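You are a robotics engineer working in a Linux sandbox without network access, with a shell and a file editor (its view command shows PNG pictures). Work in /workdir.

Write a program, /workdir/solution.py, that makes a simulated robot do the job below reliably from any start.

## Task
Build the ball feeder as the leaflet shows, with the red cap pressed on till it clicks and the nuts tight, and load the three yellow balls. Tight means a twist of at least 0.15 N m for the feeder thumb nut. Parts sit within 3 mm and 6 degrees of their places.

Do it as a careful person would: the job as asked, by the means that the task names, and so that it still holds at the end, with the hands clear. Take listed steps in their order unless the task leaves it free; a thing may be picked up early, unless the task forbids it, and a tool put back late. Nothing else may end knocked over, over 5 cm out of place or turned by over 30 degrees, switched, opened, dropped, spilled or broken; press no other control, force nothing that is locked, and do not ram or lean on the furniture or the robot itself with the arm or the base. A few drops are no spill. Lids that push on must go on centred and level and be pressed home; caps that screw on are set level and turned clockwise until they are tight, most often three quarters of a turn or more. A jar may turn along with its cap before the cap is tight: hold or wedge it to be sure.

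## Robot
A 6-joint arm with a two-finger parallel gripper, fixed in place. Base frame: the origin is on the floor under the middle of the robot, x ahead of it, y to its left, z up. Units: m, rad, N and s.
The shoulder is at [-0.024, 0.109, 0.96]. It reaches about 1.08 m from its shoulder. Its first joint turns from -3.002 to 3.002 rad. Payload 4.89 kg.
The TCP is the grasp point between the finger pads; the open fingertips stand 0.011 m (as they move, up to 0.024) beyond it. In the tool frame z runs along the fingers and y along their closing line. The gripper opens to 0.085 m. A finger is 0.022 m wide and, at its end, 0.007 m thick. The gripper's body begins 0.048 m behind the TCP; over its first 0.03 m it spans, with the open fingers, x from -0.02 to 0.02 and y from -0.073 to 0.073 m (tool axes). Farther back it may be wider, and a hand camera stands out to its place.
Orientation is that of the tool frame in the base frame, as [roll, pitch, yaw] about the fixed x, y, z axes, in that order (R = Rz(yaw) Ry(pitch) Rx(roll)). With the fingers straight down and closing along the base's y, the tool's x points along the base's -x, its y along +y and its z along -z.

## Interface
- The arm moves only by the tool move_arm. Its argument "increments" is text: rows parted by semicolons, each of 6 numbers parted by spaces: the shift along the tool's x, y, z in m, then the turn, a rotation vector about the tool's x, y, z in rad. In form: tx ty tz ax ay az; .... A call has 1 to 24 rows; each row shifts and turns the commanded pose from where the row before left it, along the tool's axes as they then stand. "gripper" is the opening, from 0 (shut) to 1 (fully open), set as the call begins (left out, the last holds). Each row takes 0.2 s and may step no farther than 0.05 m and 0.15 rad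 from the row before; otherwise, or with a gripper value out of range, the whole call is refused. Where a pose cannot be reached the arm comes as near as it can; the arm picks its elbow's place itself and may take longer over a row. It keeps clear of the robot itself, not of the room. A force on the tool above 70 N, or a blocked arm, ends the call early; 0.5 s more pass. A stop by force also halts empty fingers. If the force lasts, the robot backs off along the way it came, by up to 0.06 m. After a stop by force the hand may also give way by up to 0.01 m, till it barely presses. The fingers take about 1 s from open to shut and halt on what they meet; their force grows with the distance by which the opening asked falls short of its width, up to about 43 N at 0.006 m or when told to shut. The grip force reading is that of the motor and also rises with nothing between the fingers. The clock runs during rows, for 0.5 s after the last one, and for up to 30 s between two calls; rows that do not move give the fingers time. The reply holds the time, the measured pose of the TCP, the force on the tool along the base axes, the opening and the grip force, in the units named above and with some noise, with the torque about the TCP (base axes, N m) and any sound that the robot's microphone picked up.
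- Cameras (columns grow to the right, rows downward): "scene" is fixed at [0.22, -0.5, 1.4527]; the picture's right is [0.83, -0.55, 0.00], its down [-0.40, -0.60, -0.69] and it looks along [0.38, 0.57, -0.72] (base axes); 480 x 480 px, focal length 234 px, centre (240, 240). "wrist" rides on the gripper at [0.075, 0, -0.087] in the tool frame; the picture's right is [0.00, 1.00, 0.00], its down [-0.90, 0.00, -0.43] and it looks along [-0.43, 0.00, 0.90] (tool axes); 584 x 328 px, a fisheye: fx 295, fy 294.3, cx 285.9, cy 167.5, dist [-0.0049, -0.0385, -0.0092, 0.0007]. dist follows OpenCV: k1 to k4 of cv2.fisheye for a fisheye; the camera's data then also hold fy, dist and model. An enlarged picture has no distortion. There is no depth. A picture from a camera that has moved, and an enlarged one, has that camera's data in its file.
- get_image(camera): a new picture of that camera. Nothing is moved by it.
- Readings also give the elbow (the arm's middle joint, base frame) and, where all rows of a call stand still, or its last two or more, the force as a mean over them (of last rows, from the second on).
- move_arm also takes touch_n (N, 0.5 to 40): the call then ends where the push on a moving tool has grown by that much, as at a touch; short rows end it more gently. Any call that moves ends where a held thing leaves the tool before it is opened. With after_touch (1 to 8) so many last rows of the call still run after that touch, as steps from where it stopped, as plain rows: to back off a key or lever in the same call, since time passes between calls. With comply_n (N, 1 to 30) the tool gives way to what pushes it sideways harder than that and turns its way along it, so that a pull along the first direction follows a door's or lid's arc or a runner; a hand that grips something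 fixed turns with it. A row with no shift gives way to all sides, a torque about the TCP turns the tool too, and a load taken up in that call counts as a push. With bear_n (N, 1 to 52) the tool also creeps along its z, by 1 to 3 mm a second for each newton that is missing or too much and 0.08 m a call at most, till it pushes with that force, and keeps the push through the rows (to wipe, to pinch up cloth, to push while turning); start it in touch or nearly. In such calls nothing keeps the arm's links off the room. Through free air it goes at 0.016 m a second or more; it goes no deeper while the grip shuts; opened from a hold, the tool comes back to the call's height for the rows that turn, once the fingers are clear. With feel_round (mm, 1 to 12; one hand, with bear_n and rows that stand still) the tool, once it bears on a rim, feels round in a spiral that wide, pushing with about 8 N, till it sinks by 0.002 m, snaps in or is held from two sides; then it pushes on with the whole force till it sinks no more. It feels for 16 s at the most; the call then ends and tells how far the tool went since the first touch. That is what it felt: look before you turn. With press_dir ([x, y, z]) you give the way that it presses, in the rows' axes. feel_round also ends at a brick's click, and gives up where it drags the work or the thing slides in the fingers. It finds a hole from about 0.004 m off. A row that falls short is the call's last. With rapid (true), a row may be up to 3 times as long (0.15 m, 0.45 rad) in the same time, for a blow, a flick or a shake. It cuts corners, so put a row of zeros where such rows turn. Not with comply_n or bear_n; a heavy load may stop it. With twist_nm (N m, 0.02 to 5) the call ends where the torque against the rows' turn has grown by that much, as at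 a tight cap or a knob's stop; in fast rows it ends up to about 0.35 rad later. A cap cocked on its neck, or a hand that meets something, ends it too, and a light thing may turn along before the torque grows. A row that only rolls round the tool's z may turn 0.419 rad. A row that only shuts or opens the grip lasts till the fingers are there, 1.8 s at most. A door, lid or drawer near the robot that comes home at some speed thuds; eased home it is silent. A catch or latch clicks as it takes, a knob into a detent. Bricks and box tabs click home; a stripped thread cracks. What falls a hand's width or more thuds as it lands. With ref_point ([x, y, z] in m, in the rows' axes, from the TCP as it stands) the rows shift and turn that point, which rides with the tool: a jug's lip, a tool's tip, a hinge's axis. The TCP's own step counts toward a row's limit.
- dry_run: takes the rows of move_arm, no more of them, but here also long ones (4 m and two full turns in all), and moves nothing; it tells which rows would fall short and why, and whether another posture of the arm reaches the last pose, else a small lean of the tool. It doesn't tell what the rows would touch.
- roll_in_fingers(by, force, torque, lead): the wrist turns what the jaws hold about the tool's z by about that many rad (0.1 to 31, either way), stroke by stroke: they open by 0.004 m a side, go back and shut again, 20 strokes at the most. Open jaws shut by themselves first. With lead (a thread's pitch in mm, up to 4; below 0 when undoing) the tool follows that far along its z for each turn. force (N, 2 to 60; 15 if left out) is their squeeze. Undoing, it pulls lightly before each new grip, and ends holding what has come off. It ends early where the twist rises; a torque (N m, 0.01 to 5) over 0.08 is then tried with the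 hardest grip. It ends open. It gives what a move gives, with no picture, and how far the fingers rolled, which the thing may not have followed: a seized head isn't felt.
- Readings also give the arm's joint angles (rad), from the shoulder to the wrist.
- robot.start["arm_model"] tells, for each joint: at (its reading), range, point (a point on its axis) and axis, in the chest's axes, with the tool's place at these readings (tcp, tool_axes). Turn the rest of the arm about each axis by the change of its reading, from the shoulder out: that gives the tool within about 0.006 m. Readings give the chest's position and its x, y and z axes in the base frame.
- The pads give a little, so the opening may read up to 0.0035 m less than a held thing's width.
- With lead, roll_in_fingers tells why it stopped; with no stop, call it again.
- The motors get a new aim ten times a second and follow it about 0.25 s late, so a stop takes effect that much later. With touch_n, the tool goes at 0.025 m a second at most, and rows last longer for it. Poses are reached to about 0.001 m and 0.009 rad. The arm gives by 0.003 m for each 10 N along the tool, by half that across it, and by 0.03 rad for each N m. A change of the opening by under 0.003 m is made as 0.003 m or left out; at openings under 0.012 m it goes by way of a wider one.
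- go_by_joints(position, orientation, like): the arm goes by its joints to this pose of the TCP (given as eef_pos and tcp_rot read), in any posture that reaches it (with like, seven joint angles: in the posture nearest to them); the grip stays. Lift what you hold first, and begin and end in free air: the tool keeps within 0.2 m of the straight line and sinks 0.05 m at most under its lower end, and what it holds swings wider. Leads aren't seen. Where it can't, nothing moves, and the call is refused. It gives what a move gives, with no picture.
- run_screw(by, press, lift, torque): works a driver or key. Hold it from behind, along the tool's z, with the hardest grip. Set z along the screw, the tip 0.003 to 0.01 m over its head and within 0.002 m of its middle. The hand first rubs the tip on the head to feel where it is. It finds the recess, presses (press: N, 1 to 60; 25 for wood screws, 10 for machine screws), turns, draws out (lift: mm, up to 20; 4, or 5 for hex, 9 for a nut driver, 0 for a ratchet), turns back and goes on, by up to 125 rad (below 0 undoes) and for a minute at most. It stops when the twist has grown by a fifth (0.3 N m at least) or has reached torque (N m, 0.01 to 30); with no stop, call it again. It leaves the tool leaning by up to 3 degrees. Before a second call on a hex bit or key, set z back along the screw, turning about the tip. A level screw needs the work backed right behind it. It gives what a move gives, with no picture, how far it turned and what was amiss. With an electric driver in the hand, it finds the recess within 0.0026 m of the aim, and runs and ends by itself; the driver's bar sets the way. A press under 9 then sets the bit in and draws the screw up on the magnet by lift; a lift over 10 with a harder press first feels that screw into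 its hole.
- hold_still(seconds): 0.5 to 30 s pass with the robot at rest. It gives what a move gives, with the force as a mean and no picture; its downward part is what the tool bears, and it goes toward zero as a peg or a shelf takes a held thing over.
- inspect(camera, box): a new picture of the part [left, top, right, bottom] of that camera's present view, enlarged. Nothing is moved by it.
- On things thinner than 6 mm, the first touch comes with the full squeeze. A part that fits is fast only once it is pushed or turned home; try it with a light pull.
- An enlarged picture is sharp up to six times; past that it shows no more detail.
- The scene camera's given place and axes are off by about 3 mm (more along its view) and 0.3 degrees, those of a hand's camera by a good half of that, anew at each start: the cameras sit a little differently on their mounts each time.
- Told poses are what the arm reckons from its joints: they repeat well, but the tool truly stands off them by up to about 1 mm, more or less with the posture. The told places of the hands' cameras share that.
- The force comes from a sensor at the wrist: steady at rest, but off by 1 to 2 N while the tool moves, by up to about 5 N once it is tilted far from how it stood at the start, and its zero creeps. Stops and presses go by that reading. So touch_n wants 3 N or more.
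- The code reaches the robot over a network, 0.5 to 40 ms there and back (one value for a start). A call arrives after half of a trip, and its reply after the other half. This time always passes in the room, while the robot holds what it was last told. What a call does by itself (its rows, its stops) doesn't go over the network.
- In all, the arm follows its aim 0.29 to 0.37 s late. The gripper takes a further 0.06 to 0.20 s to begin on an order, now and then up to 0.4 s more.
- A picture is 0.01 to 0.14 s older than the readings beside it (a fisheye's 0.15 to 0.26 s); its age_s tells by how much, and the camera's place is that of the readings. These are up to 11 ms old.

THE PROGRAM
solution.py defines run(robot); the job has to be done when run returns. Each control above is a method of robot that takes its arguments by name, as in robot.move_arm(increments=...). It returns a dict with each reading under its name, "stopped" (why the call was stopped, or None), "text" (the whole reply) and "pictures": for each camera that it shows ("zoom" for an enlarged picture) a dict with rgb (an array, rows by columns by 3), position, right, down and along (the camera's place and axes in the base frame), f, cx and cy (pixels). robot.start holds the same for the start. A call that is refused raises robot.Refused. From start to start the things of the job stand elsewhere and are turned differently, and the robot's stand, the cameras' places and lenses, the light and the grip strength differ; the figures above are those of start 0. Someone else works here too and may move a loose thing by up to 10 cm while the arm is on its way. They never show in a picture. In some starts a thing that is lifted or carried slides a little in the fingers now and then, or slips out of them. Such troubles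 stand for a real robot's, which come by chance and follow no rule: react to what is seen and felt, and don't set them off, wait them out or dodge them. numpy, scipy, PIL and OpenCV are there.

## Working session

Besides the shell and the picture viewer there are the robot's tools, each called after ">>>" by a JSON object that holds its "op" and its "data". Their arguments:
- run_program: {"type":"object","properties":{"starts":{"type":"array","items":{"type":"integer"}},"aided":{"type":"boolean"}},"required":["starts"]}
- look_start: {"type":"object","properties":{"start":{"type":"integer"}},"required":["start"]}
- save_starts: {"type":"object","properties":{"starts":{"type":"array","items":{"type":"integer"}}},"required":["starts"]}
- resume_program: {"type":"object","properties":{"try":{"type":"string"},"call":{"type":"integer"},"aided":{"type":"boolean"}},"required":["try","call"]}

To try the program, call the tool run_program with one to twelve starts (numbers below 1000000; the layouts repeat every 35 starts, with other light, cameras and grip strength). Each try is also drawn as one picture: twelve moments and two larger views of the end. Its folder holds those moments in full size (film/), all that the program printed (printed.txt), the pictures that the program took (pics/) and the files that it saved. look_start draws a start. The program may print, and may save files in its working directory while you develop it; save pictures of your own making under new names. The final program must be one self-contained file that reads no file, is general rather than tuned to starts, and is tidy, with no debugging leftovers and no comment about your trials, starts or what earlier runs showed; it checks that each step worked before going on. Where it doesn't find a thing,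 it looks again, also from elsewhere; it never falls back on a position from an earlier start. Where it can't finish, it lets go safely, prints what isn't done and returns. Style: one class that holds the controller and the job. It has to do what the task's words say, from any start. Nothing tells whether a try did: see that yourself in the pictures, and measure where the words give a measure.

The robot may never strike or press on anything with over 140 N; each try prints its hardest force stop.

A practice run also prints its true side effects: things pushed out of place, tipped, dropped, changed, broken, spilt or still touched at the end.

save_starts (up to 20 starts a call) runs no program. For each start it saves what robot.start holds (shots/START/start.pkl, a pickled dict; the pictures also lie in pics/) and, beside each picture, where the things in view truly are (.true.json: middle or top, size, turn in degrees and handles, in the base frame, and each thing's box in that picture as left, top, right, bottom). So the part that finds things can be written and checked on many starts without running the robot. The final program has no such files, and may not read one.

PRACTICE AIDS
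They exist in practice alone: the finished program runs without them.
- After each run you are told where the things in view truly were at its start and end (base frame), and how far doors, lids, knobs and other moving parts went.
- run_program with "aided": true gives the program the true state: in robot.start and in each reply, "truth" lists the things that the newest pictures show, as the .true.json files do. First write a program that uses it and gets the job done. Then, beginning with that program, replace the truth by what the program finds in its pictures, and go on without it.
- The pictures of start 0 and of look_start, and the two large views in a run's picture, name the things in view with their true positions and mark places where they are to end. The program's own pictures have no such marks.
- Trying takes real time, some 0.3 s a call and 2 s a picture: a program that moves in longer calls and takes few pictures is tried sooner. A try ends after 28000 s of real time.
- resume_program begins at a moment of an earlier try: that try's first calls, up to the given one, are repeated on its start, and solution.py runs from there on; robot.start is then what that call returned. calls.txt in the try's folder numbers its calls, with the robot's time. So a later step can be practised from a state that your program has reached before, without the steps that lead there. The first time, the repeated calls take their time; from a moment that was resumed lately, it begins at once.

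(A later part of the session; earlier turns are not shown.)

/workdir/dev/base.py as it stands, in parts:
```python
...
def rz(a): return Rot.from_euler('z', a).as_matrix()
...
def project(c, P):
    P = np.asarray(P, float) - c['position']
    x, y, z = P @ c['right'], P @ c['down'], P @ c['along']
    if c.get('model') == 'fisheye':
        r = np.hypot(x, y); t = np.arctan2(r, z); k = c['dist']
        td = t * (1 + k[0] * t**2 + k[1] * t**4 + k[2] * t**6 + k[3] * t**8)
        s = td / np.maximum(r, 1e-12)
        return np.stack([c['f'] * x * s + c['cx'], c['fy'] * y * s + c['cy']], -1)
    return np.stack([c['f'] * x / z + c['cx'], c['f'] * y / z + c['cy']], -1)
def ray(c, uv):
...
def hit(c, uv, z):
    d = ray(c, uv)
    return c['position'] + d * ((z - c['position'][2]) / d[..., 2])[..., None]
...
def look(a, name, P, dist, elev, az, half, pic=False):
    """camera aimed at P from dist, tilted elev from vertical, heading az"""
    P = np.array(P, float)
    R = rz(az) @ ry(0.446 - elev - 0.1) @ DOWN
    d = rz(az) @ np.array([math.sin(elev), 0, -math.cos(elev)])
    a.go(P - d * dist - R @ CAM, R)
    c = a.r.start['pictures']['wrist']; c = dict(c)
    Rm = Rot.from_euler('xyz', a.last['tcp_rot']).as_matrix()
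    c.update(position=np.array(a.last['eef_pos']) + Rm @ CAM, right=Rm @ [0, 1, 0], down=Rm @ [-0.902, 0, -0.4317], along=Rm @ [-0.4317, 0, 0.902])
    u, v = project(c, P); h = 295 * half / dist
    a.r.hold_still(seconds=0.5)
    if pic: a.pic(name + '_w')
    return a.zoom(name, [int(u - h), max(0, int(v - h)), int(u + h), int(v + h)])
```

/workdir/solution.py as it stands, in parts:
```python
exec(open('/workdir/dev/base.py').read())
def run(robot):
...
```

```bash
cd /workdir
cat > dev/meas.py <<'E'
import numpy as np, cv2, pickle, math
from scipy.spatial.transform import Rotation as Rot
exec(open('/workdir/dev/base.py').read())
def load(f, key=None):
    p = pickle.load(open(f, 'rb'))['pictures']; c = dict(p[key or list(p)[0]])
    c['img'] = cv2.GaussianBlur(c['rgb'].astype(np.float32), (0, 0), 0.8); return c
def corr(c, d):
    c = dict(c); A = np.stack([c['right'], c['down'], c['along']], 1)
    U, _, V = np.linalg.svd(A); A = U @ V
    c['position'] = c['position'] + A @ d[:3]; A = A @ Rot.from_rotvec(d[3:6]).as_matrix()
    c['right'], c['down'], c['along'] = A.T; return c
def circle(x, y, z, r, n=48, a0=0, a1=2 * np.pi):
    a = a0 + (np.arange(n) + .5) / n * (a1 - a0)
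    return np.c_[x + r * np.cos(a), y + r * np.sin(a), z + 0 * a, -np.sin(a), np.cos(a), 0 * a]
def seg(p, q, n=12):
    p, q = np.array(p, float), np.array(q, float); t = ((np.arange(n) + 1) / (n + 1))[:, None]
    return np.c_[p + t * (q - p), np.tile((q - p) / np.linalg.norm(q - p), (n, 1))]
def poly(pts, z, n=12):
    return np.vstack([seg([*pts[i], z], [*pts[(i + 1) % len(pts)], z], n) for i in range(len(pts))])
def place(M, x, y, z, yaw):
    R = rz(yaw); return np.c_[M[:, :3] @ R.T + [x, y, z], M[:, 3:] @ R.T]
def sides(c, x, y, z0, z1, r, n=10):
    d = c['position'][:2] - [x, y]; L = np.linalg.norm(d); a = math.atan2(d[1], d[0]); b = math.acos(min(1, r / L))
    return np.vstack([seg([x + r * math.cos(a + s * b), y + r * math.sin(a + s * b), z0], [x + r * math.cos(a + s * b), y + r * math.sin(a + s * b), z1], n) for s in (1, -1)])
def edges(c, M, reach):
    uv = project(c, M[:, :3]); t = project(c, M[:, :3] + 1e-4 * M[:, 3:]) - uv
    t /= np.linalg.norm(t, axis=1, keepdims=True); n = np.c_[-t[:, 1], t[:, 0]]
    s = np.arange(-reach - 1, reach + 1.01, 0.5)
    pr = 0
    for k in (-2, -1, 0, 1, 2):
        q = (uv + k * t)[:, None] + s[None, :, None] * n[:, None] - 0.5
        pr = pr + cv2.remap(c['img'], q[..., 0].astype(np.float32), q[..., 1].astype(np.float32), cv2.INTER_LINEAR, borderMode=cv2.BORDER_REPLICATE) / 5
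    g = np.linalg.norm(pr[:, 2:] - pr[:, :-2], axis=2); s = s[1:-1]
    pk = (g[:, 1:-1] >= g[:, :-2]) & (g[:, 1:-1] >= g[:, 2:])
    i = np.argmax(g[:, 1:-1] * pk * np.exp(-.5 * (s[1:-1] / reach) ** 2), 1) + 1; j = np.arange(len(uv))
    a, b, d = g[j, i - 1], g[j, i], g[j, i + 1]
    off = s[i] + 0.5 * np.clip(.5 * (a - d) / np.minimum(a - 2 * b + d, -1e-6), -1, 1)
    h, w = c['img'].shape[:2]
    ok = (uv > 3).all(1) & (uv[:, 0] < w - 3) & (uv[:, 1] < h - 3) & pk[j, i - 1]
    return uv + off[:, None] * n, n, ok * np.clip(b / 6, 0, 1) * (b > 1.5)
def fit(cams, model, p, free, reaches=(12, 8, 5, 3, 2, 2), draw=None):
    p = dict(p)
    def cam(c, p): return corr(c, np.array([p.get('c%d' % i, 0) for i in range(6)]))
    for reach in reaches:
        E = [edges(cam(c, p), model(p, cam(c, p)), reach) for c in cams]
        def res(p): return np.concatenate([((project(cam(c, p), model(p, cam(c, p))[:, :3]) - e[0]) * e[1]).sum(1) for c, e in zip(cams, E)])
        w0 = np.concatenate([e[2] for e in E])
        for it in range(3):
            r = res(p); J = np.stack([(res({**p, k: p.get(k, 0) + 1e-5}) - r) / 1e-5 for k in free], 1)
            w = w0 / (1 + (r / (reach / 4)) ** 2)
            H = J.T @ (J * w[:, None]) + 1e3 * np.eye(len(free)); d = -np.linalg.solve(H, J.T @ (w * r))
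            for k, v in zip(free, d): p[k] = p.get(k, 0) + v
    r = res(p); sd = np.sqrt(np.diag(np.linalg.inv(H))) * .5
    print('  '.join('%s=%.2f(%.2f)' % (k, 1000 * p[k], 1000 * s) for k, s in zip(free, sd)), '| med %.2f px inl %.2f' % (np.median(abs(r[w0 > 0])), np.mean((abs(r) < 1) & (w0 > 0))))
    if draw:
        out = []
        for c in cams:
            im = c['rgb'].copy()
            for u, v in project(cam(c, p), model(p, cam(c, p))[:, :3]): cv2.circle(im, (int((u - .5) * 16), int((v - .5) * 16)), 14, (0, 255, 0), -1, cv2.LINE_AA, 4)
            out.append(im)
        while len(out) > 3 and len(out) % 3: out.append(out[0] * 0)
        cv2.imwrite(draw, np.vstack([np.hstack(out[i:i + 3]) for i in range(0, len(out), 3)])[..., ::-1])
    return p
def tri(cs, uvs):
    A = 0; b = 0
    for c, uv in zip(cs, uvs):
        d = ray(c, uv); M = np.eye(3) - np.outer(d, d); A = A + M; b = b + M @ c['position']
    return np.linalg.solve(A, b)
E
cat > /tmp/m1.py <<'E'
exec(open('/workdir/dev/meas.py').read())
np.set_printoptions(precision=2,suppress=True)
R6='/workdir/runs/006_start0/'
c=load(R6+'base.pkl'); c2=load(R6+'base2.pkl')
k=584/800
def loc(P): return 1000*(rz(np.radians(96))@(P-[.605,.154,.74]))
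for n,a,b in [('c0',(117,99),(1203,626)),('c1',(745,163),(1750,673)),('c2',(668,727),(1603,929)),('c3',(78,668),(1262,912)),('pegL',(306,289),(1387,772)),('pegR',(522,311),(1546,783)),('rodfoot1',(301,200),(1376,697)),('rodfoot2',(638,448),(1617,831)),('tip1',(218,19),(1356,1015)),('tip3',(163,753),(1356,1135)),('lab0',(532,199),(1564,700)),('lab2',(715,249),(1706,731))]:
    print(n,loc(tri([c,c2],[np.array(a)*k,np.array(b)-[1168,584]])))
for n,a,z in [('lab1',(717,218),.75),('lab3',(528,230),.75),('n1',(349,348),.755),('n2',(468,360),.755),('n3',(477,371),.755),('n4',(464,489),.755),('n5',(453,497),.755),('n6',(336,486),.755),('n7',(327,474),.755),('n8',(338,357),.755),('foot3',(264,613),.75)]:
    print(n,loc(hit(c,np.array(a)*k,z)))
E
python3 /tmp/m1.py
```

```text
c0 [ 96.32 -87.07  10.37]
c1 [-94.97 -88.54  10.08]
c2 [-96.96  88.93  10.  ]
c3 [95.59 90.17 10.74]
pegL [ 32.51 -35.73  20.34]
pegR [-32.22 -36.21  20.14]
rodfoot1 [ 38.03 -63.48   9.97]
rodfoot2 [-74.93   0.48  11.49]
tip1 [ 38.25 -64.57 138.83]
tip3 [ 37.28  66.52 138.03]
lab0 [-31.65 -70.83  11.41]
lab2 [-89.72 -62.15  11.54]
lab1 [-89.44 -71.72  10.  ]
lab3 [-32.29 -61.99  10.  ]
n1 [ 18.44 -20.16  15.  ]
n2 [-18.2  -20.46  15.  ]
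n3 [-21.33 -17.45  15.  ]
n4 [-21.52  19.02  15.  ]
n5 [-18.4   21.87  15.  ]
n6 [18.15 22.39 15.  ]
n7 [21.3  18.97 15.  ]
n8 [ 21.52 -17.09  15.  ]
foot3 [37.34 65.85 10.  ]
```

```bash
cd /workdir; cat > /tmp/m2.py <<'E'
exec(open('/workdir/dev/meas.py').read())
R6='/workdir/runs/006_start0/';R8='/workdir/runs/008_start0/'
cams=[load(R8+'cal%d.pkl'%k) for k in range(6)]+[load(R6+'base.pkl'),load(R6+'base2.pkl')]
def rect(x0,x1,y0,y1,z,n): return poly([(x0,y0),(x1,y0),(x1,y1),(x0,y1)],z,n)
def model(p,c):
    M=[rect(-p['w'],p['w'],-p['h'],p['h'],.010,25),rect(p['l0'],p['l1'],p['l2'],p['l3'],.0102,10)]
    for s in (1,-1): M.append(circle(s*p['px'],p['py'],p['pz'],p['pr'],8))
    for a in (60,180,300): M.append(circle(p['R']*math.cos(math.radians(a)),p['R']*math.sin(math.radians(a)),p['tz'],p['tr'],8))
    M=[place(np.vstack(M),p['x'],p['y'],p['z'],p['yaw'])]
    for a in (60,180,300):
        a=math.radians(a)+p['yaw']; M.append(sides(c,p['x']+p['R']*math.cos(a),p['y']+p['R']*math.sin(a),p['z']+.02,p['z']+.12,p['rr'],20))
    return np.vstack(M)
p=dict(x=.605,y=.154,z=.74,yaw=math.radians(-96),w=.095,h=.088,l0=-.0895,l1=-.032,l2=-.0715,l3=-.062,px=.0325,py=-.0365,pz=.02,pr=.002,R=.075,tz=.138,tr=.002,rr=.0025)
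C=['c0','c1','c3','c4','c5']
p=fit(cams,model,p,['x','y','z','yaw']+C,(12,8,5,3))
p=fit(cams,model,p,['x','y','z','yaw']+C+'c2 w h l0 l1 l2 l3 px py pz pr R tz tr rr'.split(),(3,2,2),'/tmp/a.png')
pickle.dump(p,open('/tmp/cal0.pkl','wb'))
for c in cams: fit([c],model,p,['x','y','z','yaw'],(3,2))
E
python3 /tmp/m2.py
```

```text
x=606.41(0.01)  y=153.14(0.01)  z=743.56(0.03)  yaw=-1675.21(0.27)  c0=0.48(0.05)  c1=0.01(0.04)  c3=-4.78(0.13)  c4=-4.33(0.20)  c5=4.64(0.22) | med 0.83 px inl 0.51
x=606.24(0.01)  y=153.22(0.01)  z=742.13(0.04)  yaw=-1673.31(0.23)  c0=0.21(0.05)  c1=0.16(0.04)  c3=0.73(0.15)  c4=-2.98(0.18)  c5=3.27(0.18)  c2=4.62(0.07)  w=94.05(0.03)  h=87.43(0.02)  l0=-87.94(0.04)  l1=-31.95(0.03)  l2=-70.46(0.03)  l3=-61.42(0.03)  px=31.98(0.03)  py=-35.94(0.03)  pz=20.04(0.09)  pr=1.88(0.02)  R=74.00(0.03)  tz=136.57(0.06)  tr=1.98(0.02)  rr=2.89(0.01) | med 0.31 px inl 0.82
x=606.31(0.02)  y=153.26(0.02)  z=741.92(0.07)  yaw=-1673.23(0.17) | med 0.17 px inl 0.84
x=606.21(0.02)  y=153.19(0.02)  z=741.58(0.09)  yaw=-1672.85(0.18) | med 0.17 px inl 0.82
x=606.20(0.02)  y=153.17(0.02)  z=742.13(0.09)  yaw=-1673.20(0.23) | med 0.29 px inl 0.88
x=606.19(0.02)  y=153.18(0.02)  z=742.25(0.08)  yaw=-1674.14(0.21) | med 0.25 px inl 0.72
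x=606.15(0.03)  y=153.28(0.03)  z=742.13(0.08)  yaw=-1674.65(0.40) | med 0.31 px inl 0.83
x=606.13(0.02)  y=153.20(0.02)  z=742.04(0.06)  yaw=-1673.21(0.23) | med 0.17 px inl 0.84
x=606.27(0.02)  y=153.32(0.02)  z=741.70(0.06)  yaw=-1673.48(0.20) | med 0.24 px inl 0.89
x=606.01(0.05)  y=153.23(0.02)  z=742.48(0.05)  yaw=-1672.13(0.30) | med 0.25 px inl 0.90
```

View /tmp/a.png

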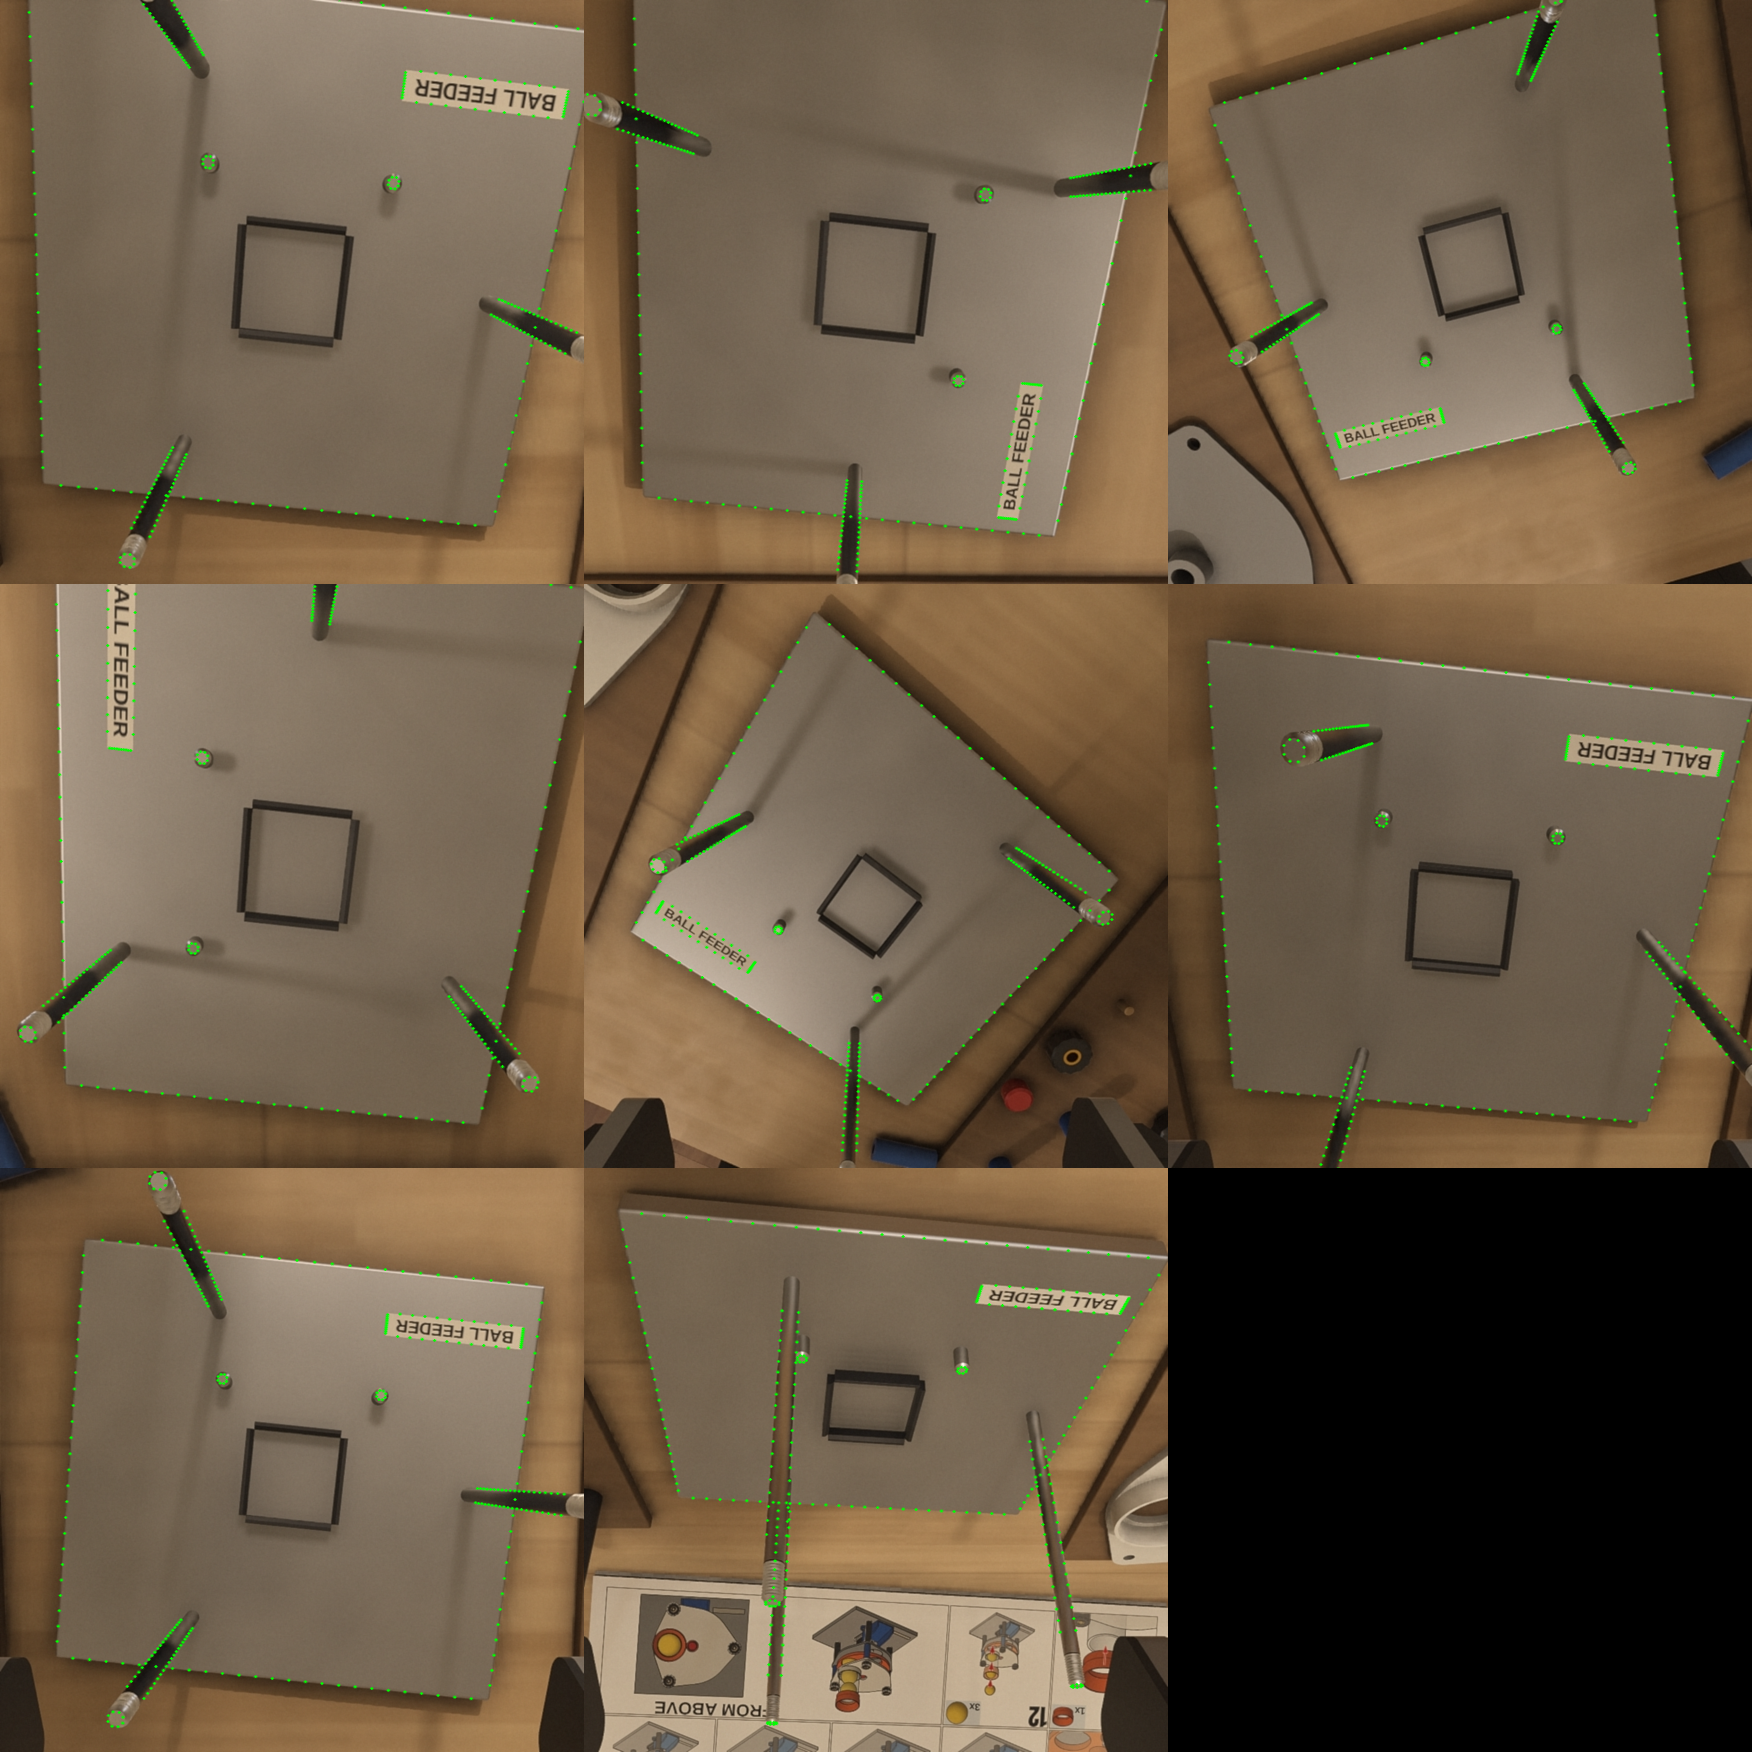

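```bash
cd /workdir; cat > /tmp/m3.py <<'E'
exec(open('/workdir/dev/meas.py').read())
np.set_printoptions(precision=2,suppress=True)
R6='/workdir/runs/006_start0/';R7='/workdir/runs/007_start0/'
cal={k:v for k,v in pickle.load(open('/tmp/cal0.pkl','rb')).items() if k[0]=='c'}
D=np.array([cal['c%d'%i] for i in range(6)])
def pl(M,p): return place(np.vstack(M),p['x'],p['y'],p['z'],p.get('yaw',0))
ims=[]
def go(R,names,model,p,free,reaches=(12,8,5,3,2,2)):
    cams=[load(R+n+'.pkl') for n in names]; print(names[0],end=': ')
    p=fit(cams,model,{**cal,**p},[k for k in('x','y','z','yaw') if k in p],reaches[:3])
    p=fit(cams,model,p,[k for k in('x','y','z','yaw') if k in p]+free.split(),reaches[1:],'/tmp/_t.png'); ims.append(cv2.imread('/tmp/_t.png')); return p
def disc(p,c): return pl([circle(0,0,0,p['R'],80)]+[circle(p['pr']*math.cos(a),p['pr']*math.sin(a),0,p['r']) for a in np.arange(4)*np.pi/2]+[circle(0,0,p['hz'],p['hr']),poly(np.array([(1,1),(-1,1),(-1,-1),(1,-1)])*p['s'],p['hz'],6)],p)
go(R6,['disc','disc2'],disc,dict(x=.471,y=.549,z=.758,yaw=math.radians(149),R=.065,pr=.04,r=.0215,hz=.01,hr=.0115,s=.0043),'R pr r hz hr s')
def outline(p):
    M=[]; R,q,b=p['R'],p['q'],p['b']; t=math.acos((b-q)/R)
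    for a in np.radians([60,180,300]):
        C=R*np.array([math.cos(a),math.sin(a)]); M+=[circle(*C,0,q,10,a-t,a+t),circle(0,0,0,b,14,a+t,a+2*np.pi/3-t),circle(*C,0,p['hr'],16)]
        for s in(1,-1):
            n=np.array([math.cos(a+s*t),math.sin(a+s*t)]); M.append(seg([*(C+q*n),0],[*(b*n),0],12))
    return M
def lower(p,c): return pl(outline(p)+[circle(p['ox'],p['oy'],0,p['or']),circle(0,0,p['uz'],p['ur']),circle(0,0,p['uz'],p['ui'],20)],p)
go(R6,['lower','lower2'],lower,dict(x=.509,y=.357,z=.755,yaw=math.radians(-90),R=.074,q=.009,b=.069,hr=.0035,ox=0,oy=-.04,**{'or':.0225},uz=.014,ur=.0115,ui=.0063),'R q b hr ox oy or uz ur ui')
def top(p,c): return pl(outline(p)+[circle(0,0,0,p['mr'],24),circle(p['ox'],0,p['uz'],p['ur']),circle(p['ox'],0,p['uz'],p['ui']),circle(p['ox'],0,0,p['or'],24,-2.5,0.6)],p)
go(R6,['top','top2'],top,dict(x=.689,y=.356,z=.755,yaw=math.radians(-90),R=.074,q=.009,b=.069,hr=.0035,ox=.04,**{'or':.0215},uz=.012,ur=.028,ui=.026,mr=.01),'R q b hr ox or uz ur ui mr')
def tube(p,c): return pl([circle(0,0,0,p['R']),circle(0,0,0,p['r'])],p)
go(R7,['tube','tube2'],tube,dict(x=.684,y=-.169,z=.83,R=.0245,r=.0215),'R r')
def collar(p,c): return pl([circle(0,0,0,p['R']),circle(0,0,0,p['r']),circle(0,0,p['iz'],p['ir'],24,-1.5,1.5)],p)
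go(R7,['collar','collar2'],collar,dict(x=.594,y=-.173,z=.776,R=.0295,r=.028,iz=-.014,ir=.0215),'R r iz ir')
cv2.imwrite('/tmp/a.png',cv2.resize(np.hstack([np.vstack(ims[:3]),np.vstack(ims[3:]+[ims[0]*0])]),None,fx=.8,fy=.8,interpolation=cv2.INTER_AREA))
def T(R,names,uvs,O=(0,0,0),yaw=0): return 1000*rz(-math.radians(yaw))@(tri([corr(load(R+n+'.pkl'),D) for n in names],[np.array(u,float) for u in uvs])-O)
print('chute')
O=[.492,-.095,.750]
for n,a,b,c in [('wallL back out',(125,123),(698,245),(1645,468)),('wallL back in',(146,121),(719,243),(1645,457)),('wallR back in',(416,99),(1016,225),(1655,264)),('wallR back out',(437,98),(1035,224),(1656,248)),('wallR front out',(448,467),(1020,433),(1261,215)),('wallL front out',(171,489),(765,446),(1314,415)),('floor back R',(406,118),(1001,164),None),('floor back L',(159,138),(734,182),(1636,393)),('floor front L',(196,476),(790,399),(1321,368)),('earR',(461,199),(1059,198),(1552,119)),('earL',(116,226),(688,220),None)]:
    L=[(m,u) for m,u in(('chute',a),('chute2',b and np.array(b)-[584,0]),('chute3',c and np.array(c)-[1168,0])) if u is not None]
    print(n,T(R6,[m for m,u in L],[u for m,u in L],O,94))
print('motor');O=[.679,.538,.750]
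for n,a,b in [('tip',(320,917),(883,1128)),('gear top',(301,886),(878,905)),('body corner',(137,803),(784,815)),('body c2',(157,766),(795,801)),('body c3',(377,719),(930,787)),('sq',(272,877),(861,1083)),('sq2',(350,862),(898,1080))]:
    print(n,T(R6,['motor','motor2'],[np.array(a)-[0,584],np.array(b)-[584,584]],O,-78))
k=584/480
print('nut',T(R7,['nut','nut2'],[np.array([1732-1440,236])*k,np.array([278,774-480])*k]))
print('cap',T(R7,['cap','cap2'],[np.array([828-480,685-480])*k,np.array([1277-960,765-480])*k]))
E
python3 /tmp/m3.py
```

```text
disc: x=471.12(0.01)  y=549.60(0.01)  z=756.24(0.02)  yaw=2600.55(0.39) | med 1.13 px inl 0.41
x=471.26(0.01)  y=549.60(0.01)  z=756.05(0.02)  yaw=2600.69(0.30)  R=64.87(0.01)  pr=39.98(0.01)  r=21.93(0.01)  hz=10.04(0.03)  hr=11.92(0.02)  s=4.14(0.02) | med 0.19 px inl 0.97
lower: x=508.58(0.01)  y=356.32(0.01)  z=753.23(0.02)  yaw=-1575.66(0.29) | med 0.79 px inl 0.56
x=508.52(0.01)  y=356.31(0.01)  z=753.27(0.02)  yaw=-1575.85(0.30)  R=73.88(0.03)  q=9.89(0.03)  b=67.84(0.02)  hr=3.38(0.02)  ox=0.01(0.03)  oy=-39.96(0.03)  or=22.42(0.02)  uz=13.99(0.04)  ur=11.86(0.02)  ui=6.32(0.03) | med 0.19 px inl 0.99
top: x=688.76(0.02)  y=355.65(0.01)  z=753.34(0.02)  yaw=-1575.94(0.29) | med 0.88 px inl 0.54
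x=688.73(0.02)  y=355.63(0.01)  z=753.17(0.03)  yaw=-1576.38(0.30)  R=73.94(0.03)  q=9.92(0.03)  b=67.90(0.02)  hr=3.39(0.02)  ox=41.03(0.03)  or=20.43(0.04)  uz=12.34(0.05)  ur=26.99(0.03)  ui=26.98(0.03)  mr=10.34(0.03) | med 0.33 px inl 0.85
tube: x=684.50(0.01)  y=-168.61(0.01)  z=827.62(0.02) | med 1.23 px inl 0.43
x=684.22(0.01)  y=-168.63(0.01)  z=827.98(0.03)  R=24.20(0.01)  r=21.20(0.01) | med 0.21 px inl 0.80
collar: x=594.38(0.01)  y=-172.61(0.01)  z=773.91(0.01) | med 0.47 px inl 0.70
x=594.38(0.01)  y=-172.59(0.01)  z=773.92(0.01)  R=29.48(0.01)  r=27.91(0.01)  iz=-16.00(0.03)  ir=21.42(0.02) | med 0.15 px inl 1.00
chute
wallL back out [-16.73  31.46  53.17]
wallL back in [-14.58  31.37  50.49]
wallR back in [17.77 29.92  7.33]
wallR back out [20.12 29.84  4.42]
wallR front out [ 21.59 -44.48 -18.59]
wallL front out [-16.87 -19.86  40.76]
floor back R [21.98 30.6  14.03]
floor back L [-13.95  31.55  36.95]
floor front L [-13.84 -20.46  27.88]
earR [ 24.76  12.26 -34.44]
earL [-31.3   16.68   4.12]
motor
tip [ -0.4    0.2  104.27]
gear top [-0.53  0.3  54.96]
body corner [ 16.88 -13.12  38.37]
body c2 [ 13.48 -17.06  37.89]
body c3 [-14.62 -16.82  38.43]
sq [ 3.   -3.73 96.1 ]
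sq2 [-4.35 -3.55 95.98]
nut [582.12 -83.57 764.4 ]
cap [552.29  15.42 760.34]
```

View /tmp/a.png

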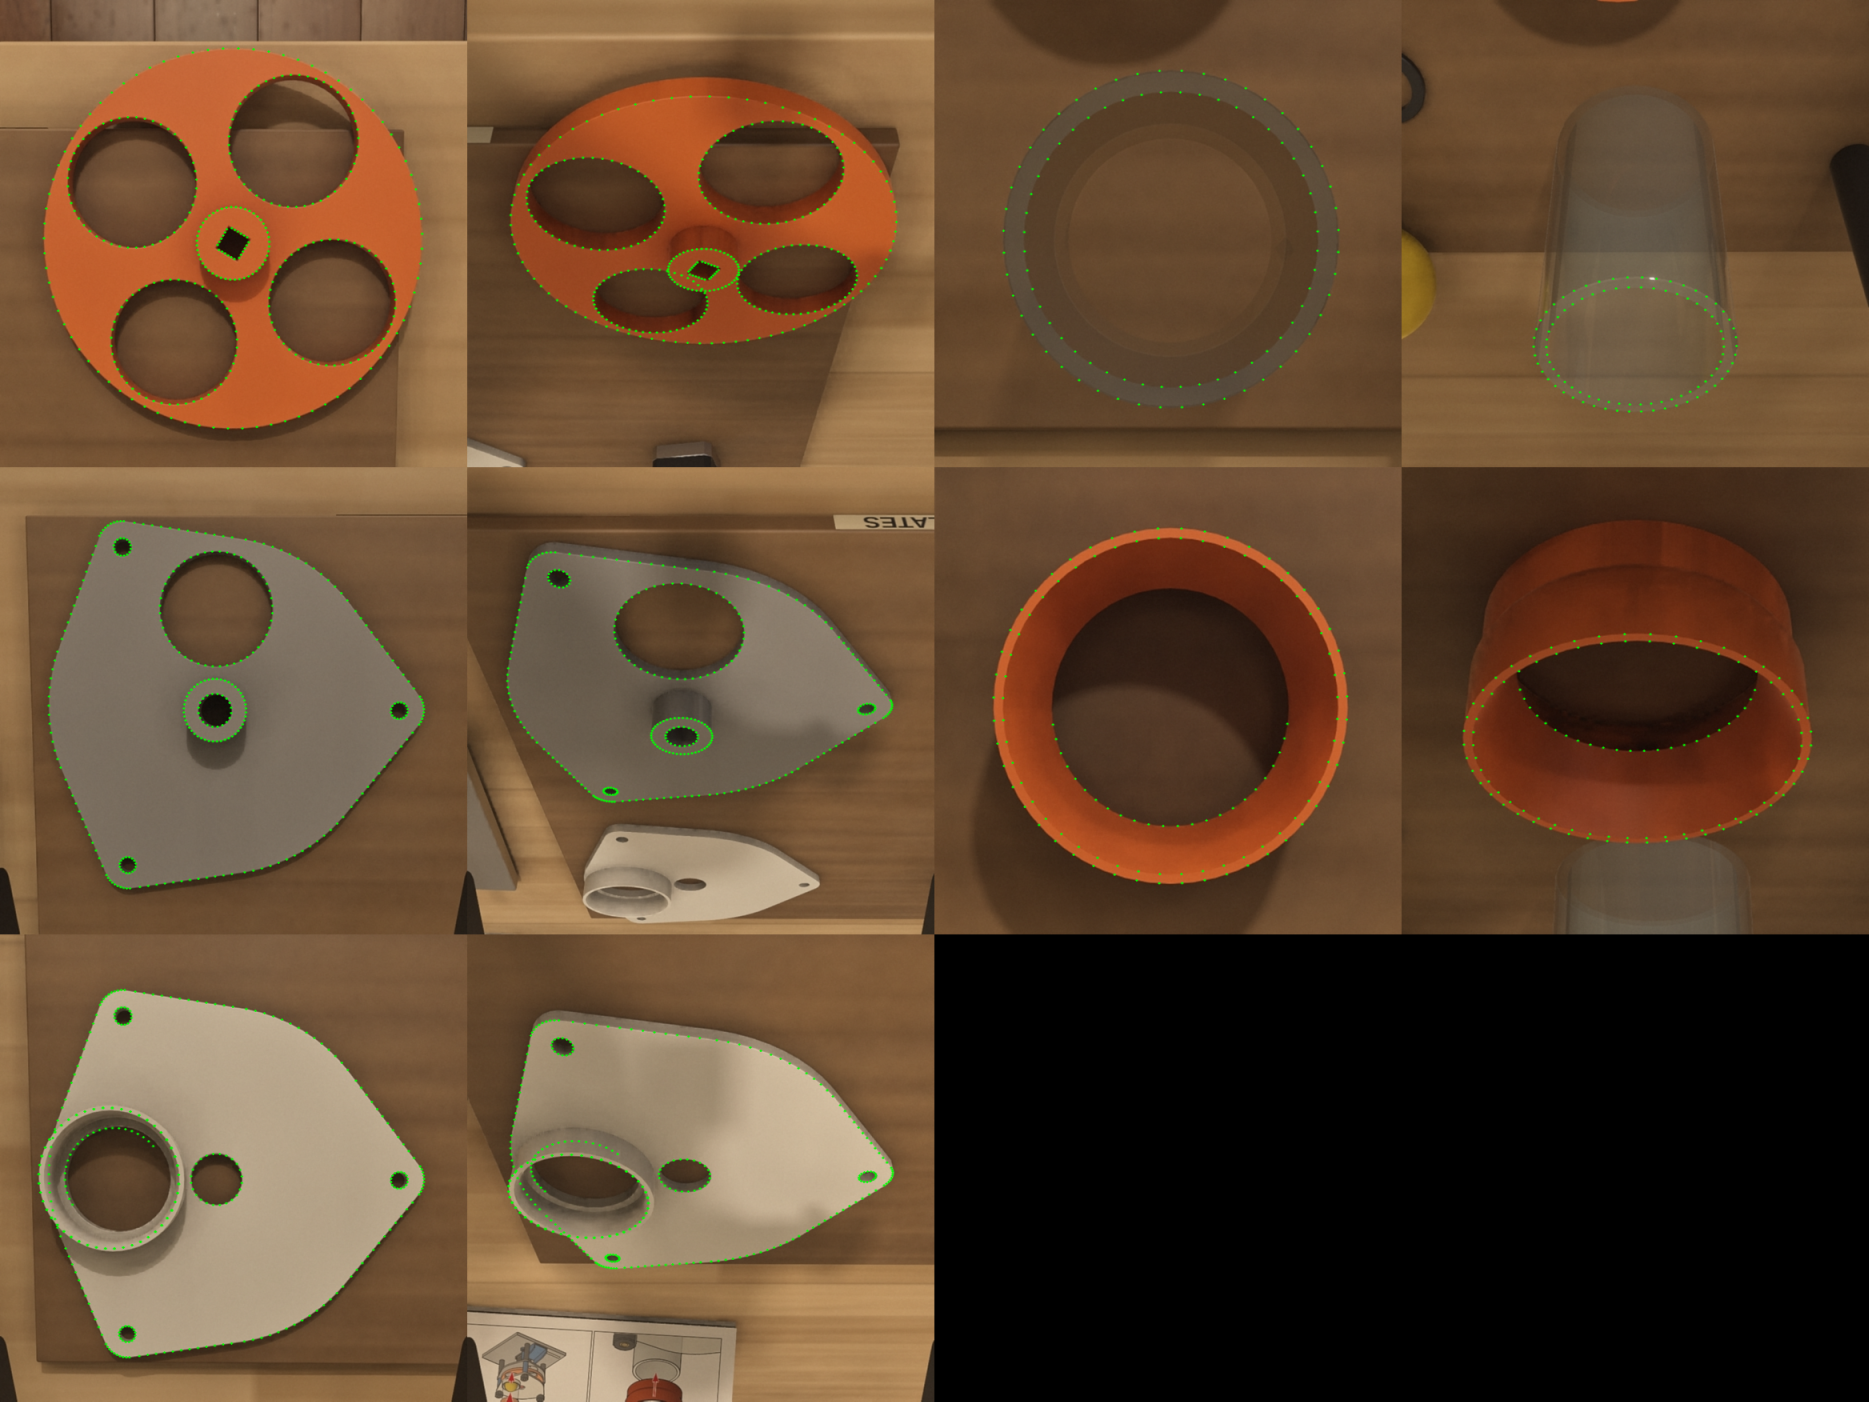

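```bash
cd /workdir; python3 - <<'E'
src=open('/tmp/m3.py').read()
head=src[:src.index('def disc(')]+src[src.index('def outline'):src.index('def lower')]+src[src.index('def T('):src.index("print('chute')")]
open('/tmp/mh.py','w').write(head)
E
cat > /tmp/m4.py <<'E'
exec(open('/tmp/mh.py').read())
O=[.492,-.095,.748]
for n,a,b,c in [('wallL back out',(125,123),(698,245),(1656,248)),('wallL back in',(146,121),(719,243),(1655,264)),('wallR back in',(416,99),(1016,225),(1645,457)),('wallR back out',(437,98),(1035,224),(1645,468)),('wallR front out',(448,467),(1020,433),(1314,415)),('wallL front out',(171,489),(765,446),(1261,215)),('floor back R',(406,118),(1001,164),(1636,393)),('floor front R',(421,459),(997,388),(1321,368)),('earR',(461,199),(1059,198),None),('earL',(116,226),(688,220),(1552,119)),('kneeL',(158,392),(749,415),(1367,245))]:
    L=[(m,u) for m,u in(('chute',a),('chute2',b and np.array(b)-[584,0]),('chute3',c and np.array(c)-[1168,0])) if u is not None]
    print(n,T(R6,[m for m,u in L],[u for m,u in L],O,94))
def top(p,c): return pl(outline(p)+[circle(0,0,0,p['mr'],24),circle(p['ox'],0,p['uz'],p['ur']),circle(p['ox'],0,p['uz'],p['ui']),circle(p['ox'],0,0,p['or'],24,0.5,2.6)],p)
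go(R6,['top','top2'],top,dict(x=.68873,y=.35563,z=.7532,yaw=-1.576,R=.074,q=.01,b=.068,hr=.0034,ox=.04,**{'or':.0215},uz=.012,ur=.0285,ui=.0265,mr=.0103),'ox or uz ur ui mr',(3,3,2,2))
def nut(p,c): return pl([circle(0,0,0,p['R'],24),circle(0,0,0,p['r'],24)],p)
go(R7,['nut','nut2'],nut,dict(x=.5821,y=-.0836,z=.764,R=.005,r=.0033),'R r',(8,5,3,2))
def cap(p,c): return np.vstack([pl([circle(0,0,0,p['r'],24),circle(0,0,p['dz'],p['R'],24)],p)])
go(R7,['cap','cap2'],cap,dict(x=.5523,y=.0154,z=.7603,R=.009,r=.0075,dz=-.0015),'R r dz',(8,5,3,2))
def sp(p,c): return np.vstack([pl([circle(0,0,0,p['r'],24),circle(0,0,0,p['R'],24)],p),sides(c,p['x'],p['y'],p['z']-.06,p['z'],p['R'])])
go(R7,['long'],sp,dict(x=.6872,y=-.0506,z=.81,R=.0075,r=.0034),'R r',(8,5,3,2))
def sq(h,ch,z):
    return poly([(h,h-ch),(h-ch,h),(-h+ch,h),(-h,h-ch),(-h,-h+ch),(-h+ch,-h),(h-ch,-h),(h,-h+ch)],z,8) if ch else poly([(h,h),(-h,h),(-h,-h),(h,-h)],z,6)
def motor(p,c): return pl([sq(p['h'],p['ch'],p['bz']),circle(0,0,p['gz'],p['gr']),circle(0,0,p['gz']-.001,p['gr2']),sq(p['s'],0,p['sz']),sq(p['s2'],0,p['sz2']),circle(0,0,0,p['tr'],16),circle(0,0,-.001,p['tr2'],16)],p)
go(R6,['motor','motor2'],motor,dict(x=.6786,y=.5385,z=.8545,yaw=math.radians(-78),h=.0175,ch=.003,bz=-.066,gz=-.0495,gr=.014,gr2=.015,s=.0039,sz=-.009,s2=.0028,sz2=-.007,tr=.0018,tr2=.0025),'h ch bz gz gr gr2 s sz s2 sz2 tr tr2',(6,5,3,2,2))
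cv2.imwrite('/tmp/a.png',np.vstack([np.hstack([ims[1],ims[3]]),np.hstack([ims[4],ims[2][:,584:]])]))
E
python3 /tmp/m4.py
```

```text
wallL back out [-24.06  30.37  32.14]
wallL back in [-20.86  30.42  31.93]
wallR back in [22.45 30.66 31.95]
wallR back out [25.47 30.66 31.95]
wallR front out [ 25.85 -31.52  14.37]
wallL front out [-23.92 -31.    16.46]
floor back R [21.97 30.62 15.99]
floor front R [ 22.48 -30.71   3.41]
earR [32.4  16.98  6.48]
earL [-31.3   16.64   6.1 ]
kneeL [-23.48 -13.02  25.55]
top: x=688.79(0.02)  y=355.70(0.01)  z=753.14(0.02)  yaw=-1576.10(0.30) | med 0.44 px inl 0.74
x=688.75(0.01)  y=355.71(0.01)  z=753.21(0.02)  yaw=-1576.20(0.29)  ox=40.02(0.02)  or=21.36(0.04)  uz=12.21(0.03)  ur=27.98(0.02)  ui=26.03(0.02)  mr=10.37(0.03) | med 0.24 px inl 0.93
nut: x=582.23(0.02)  y=-83.48(0.01)  z=764.40(0.02) | med 0.75 px inl 0.67
x=582.24(0.01)  y=-83.54(0.01)  z=764.40(0.01)  R=4.88(0.01)  r=3.39(0.01) | med 0.19 px inl 1.00
cap: x=552.12(0.02)  y=14.98(0.02)  z=760.99(0.03) | med 1.04 px inl 0.24
x=552.19(0.02)  y=15.29(0.03)  z=760.96(0.04)  R=8.69(0.02)  r=7.20(0.03)  dz=-1.31(0.05) | med 0.59 px inl 0.36
long: x=688.63(0.26)  y=-50.40(0.01)  z=808.70(0.25) | med 0.48 px inl 0.74
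x=688.92(11.20)  y=-50.40(0.03)  z=808.50(11.14)  R=7.50(0.58)  r=3.44(0.27) | med 0.38 px inl 0.81
motor: x=678.86(0.02)  y=538.36(0.01)  z=854.36(0.02)  yaw=-1363.29(2.39) | med 1.50 px inl 0.24
x=679.39(0.01)  y=538.42(0.01)  z=853.82(0.03)  yaw=-1368.99(1.82)  h=17.49(0.01)  ch=3.60(0.03)  bz=-66.02(0.05)  gz=-49.05(0.05)  gr=15.04(0.01)  gr2=15.11(0.01)  s=4.00(0.01)  sz=-8.17(0.05)  s2=2.81(0.01)  sz2=-6.45(0.07)  tr=1.91(0.02)  tr2=2.73(0.01) | med 0.43 px inl 0.64
```

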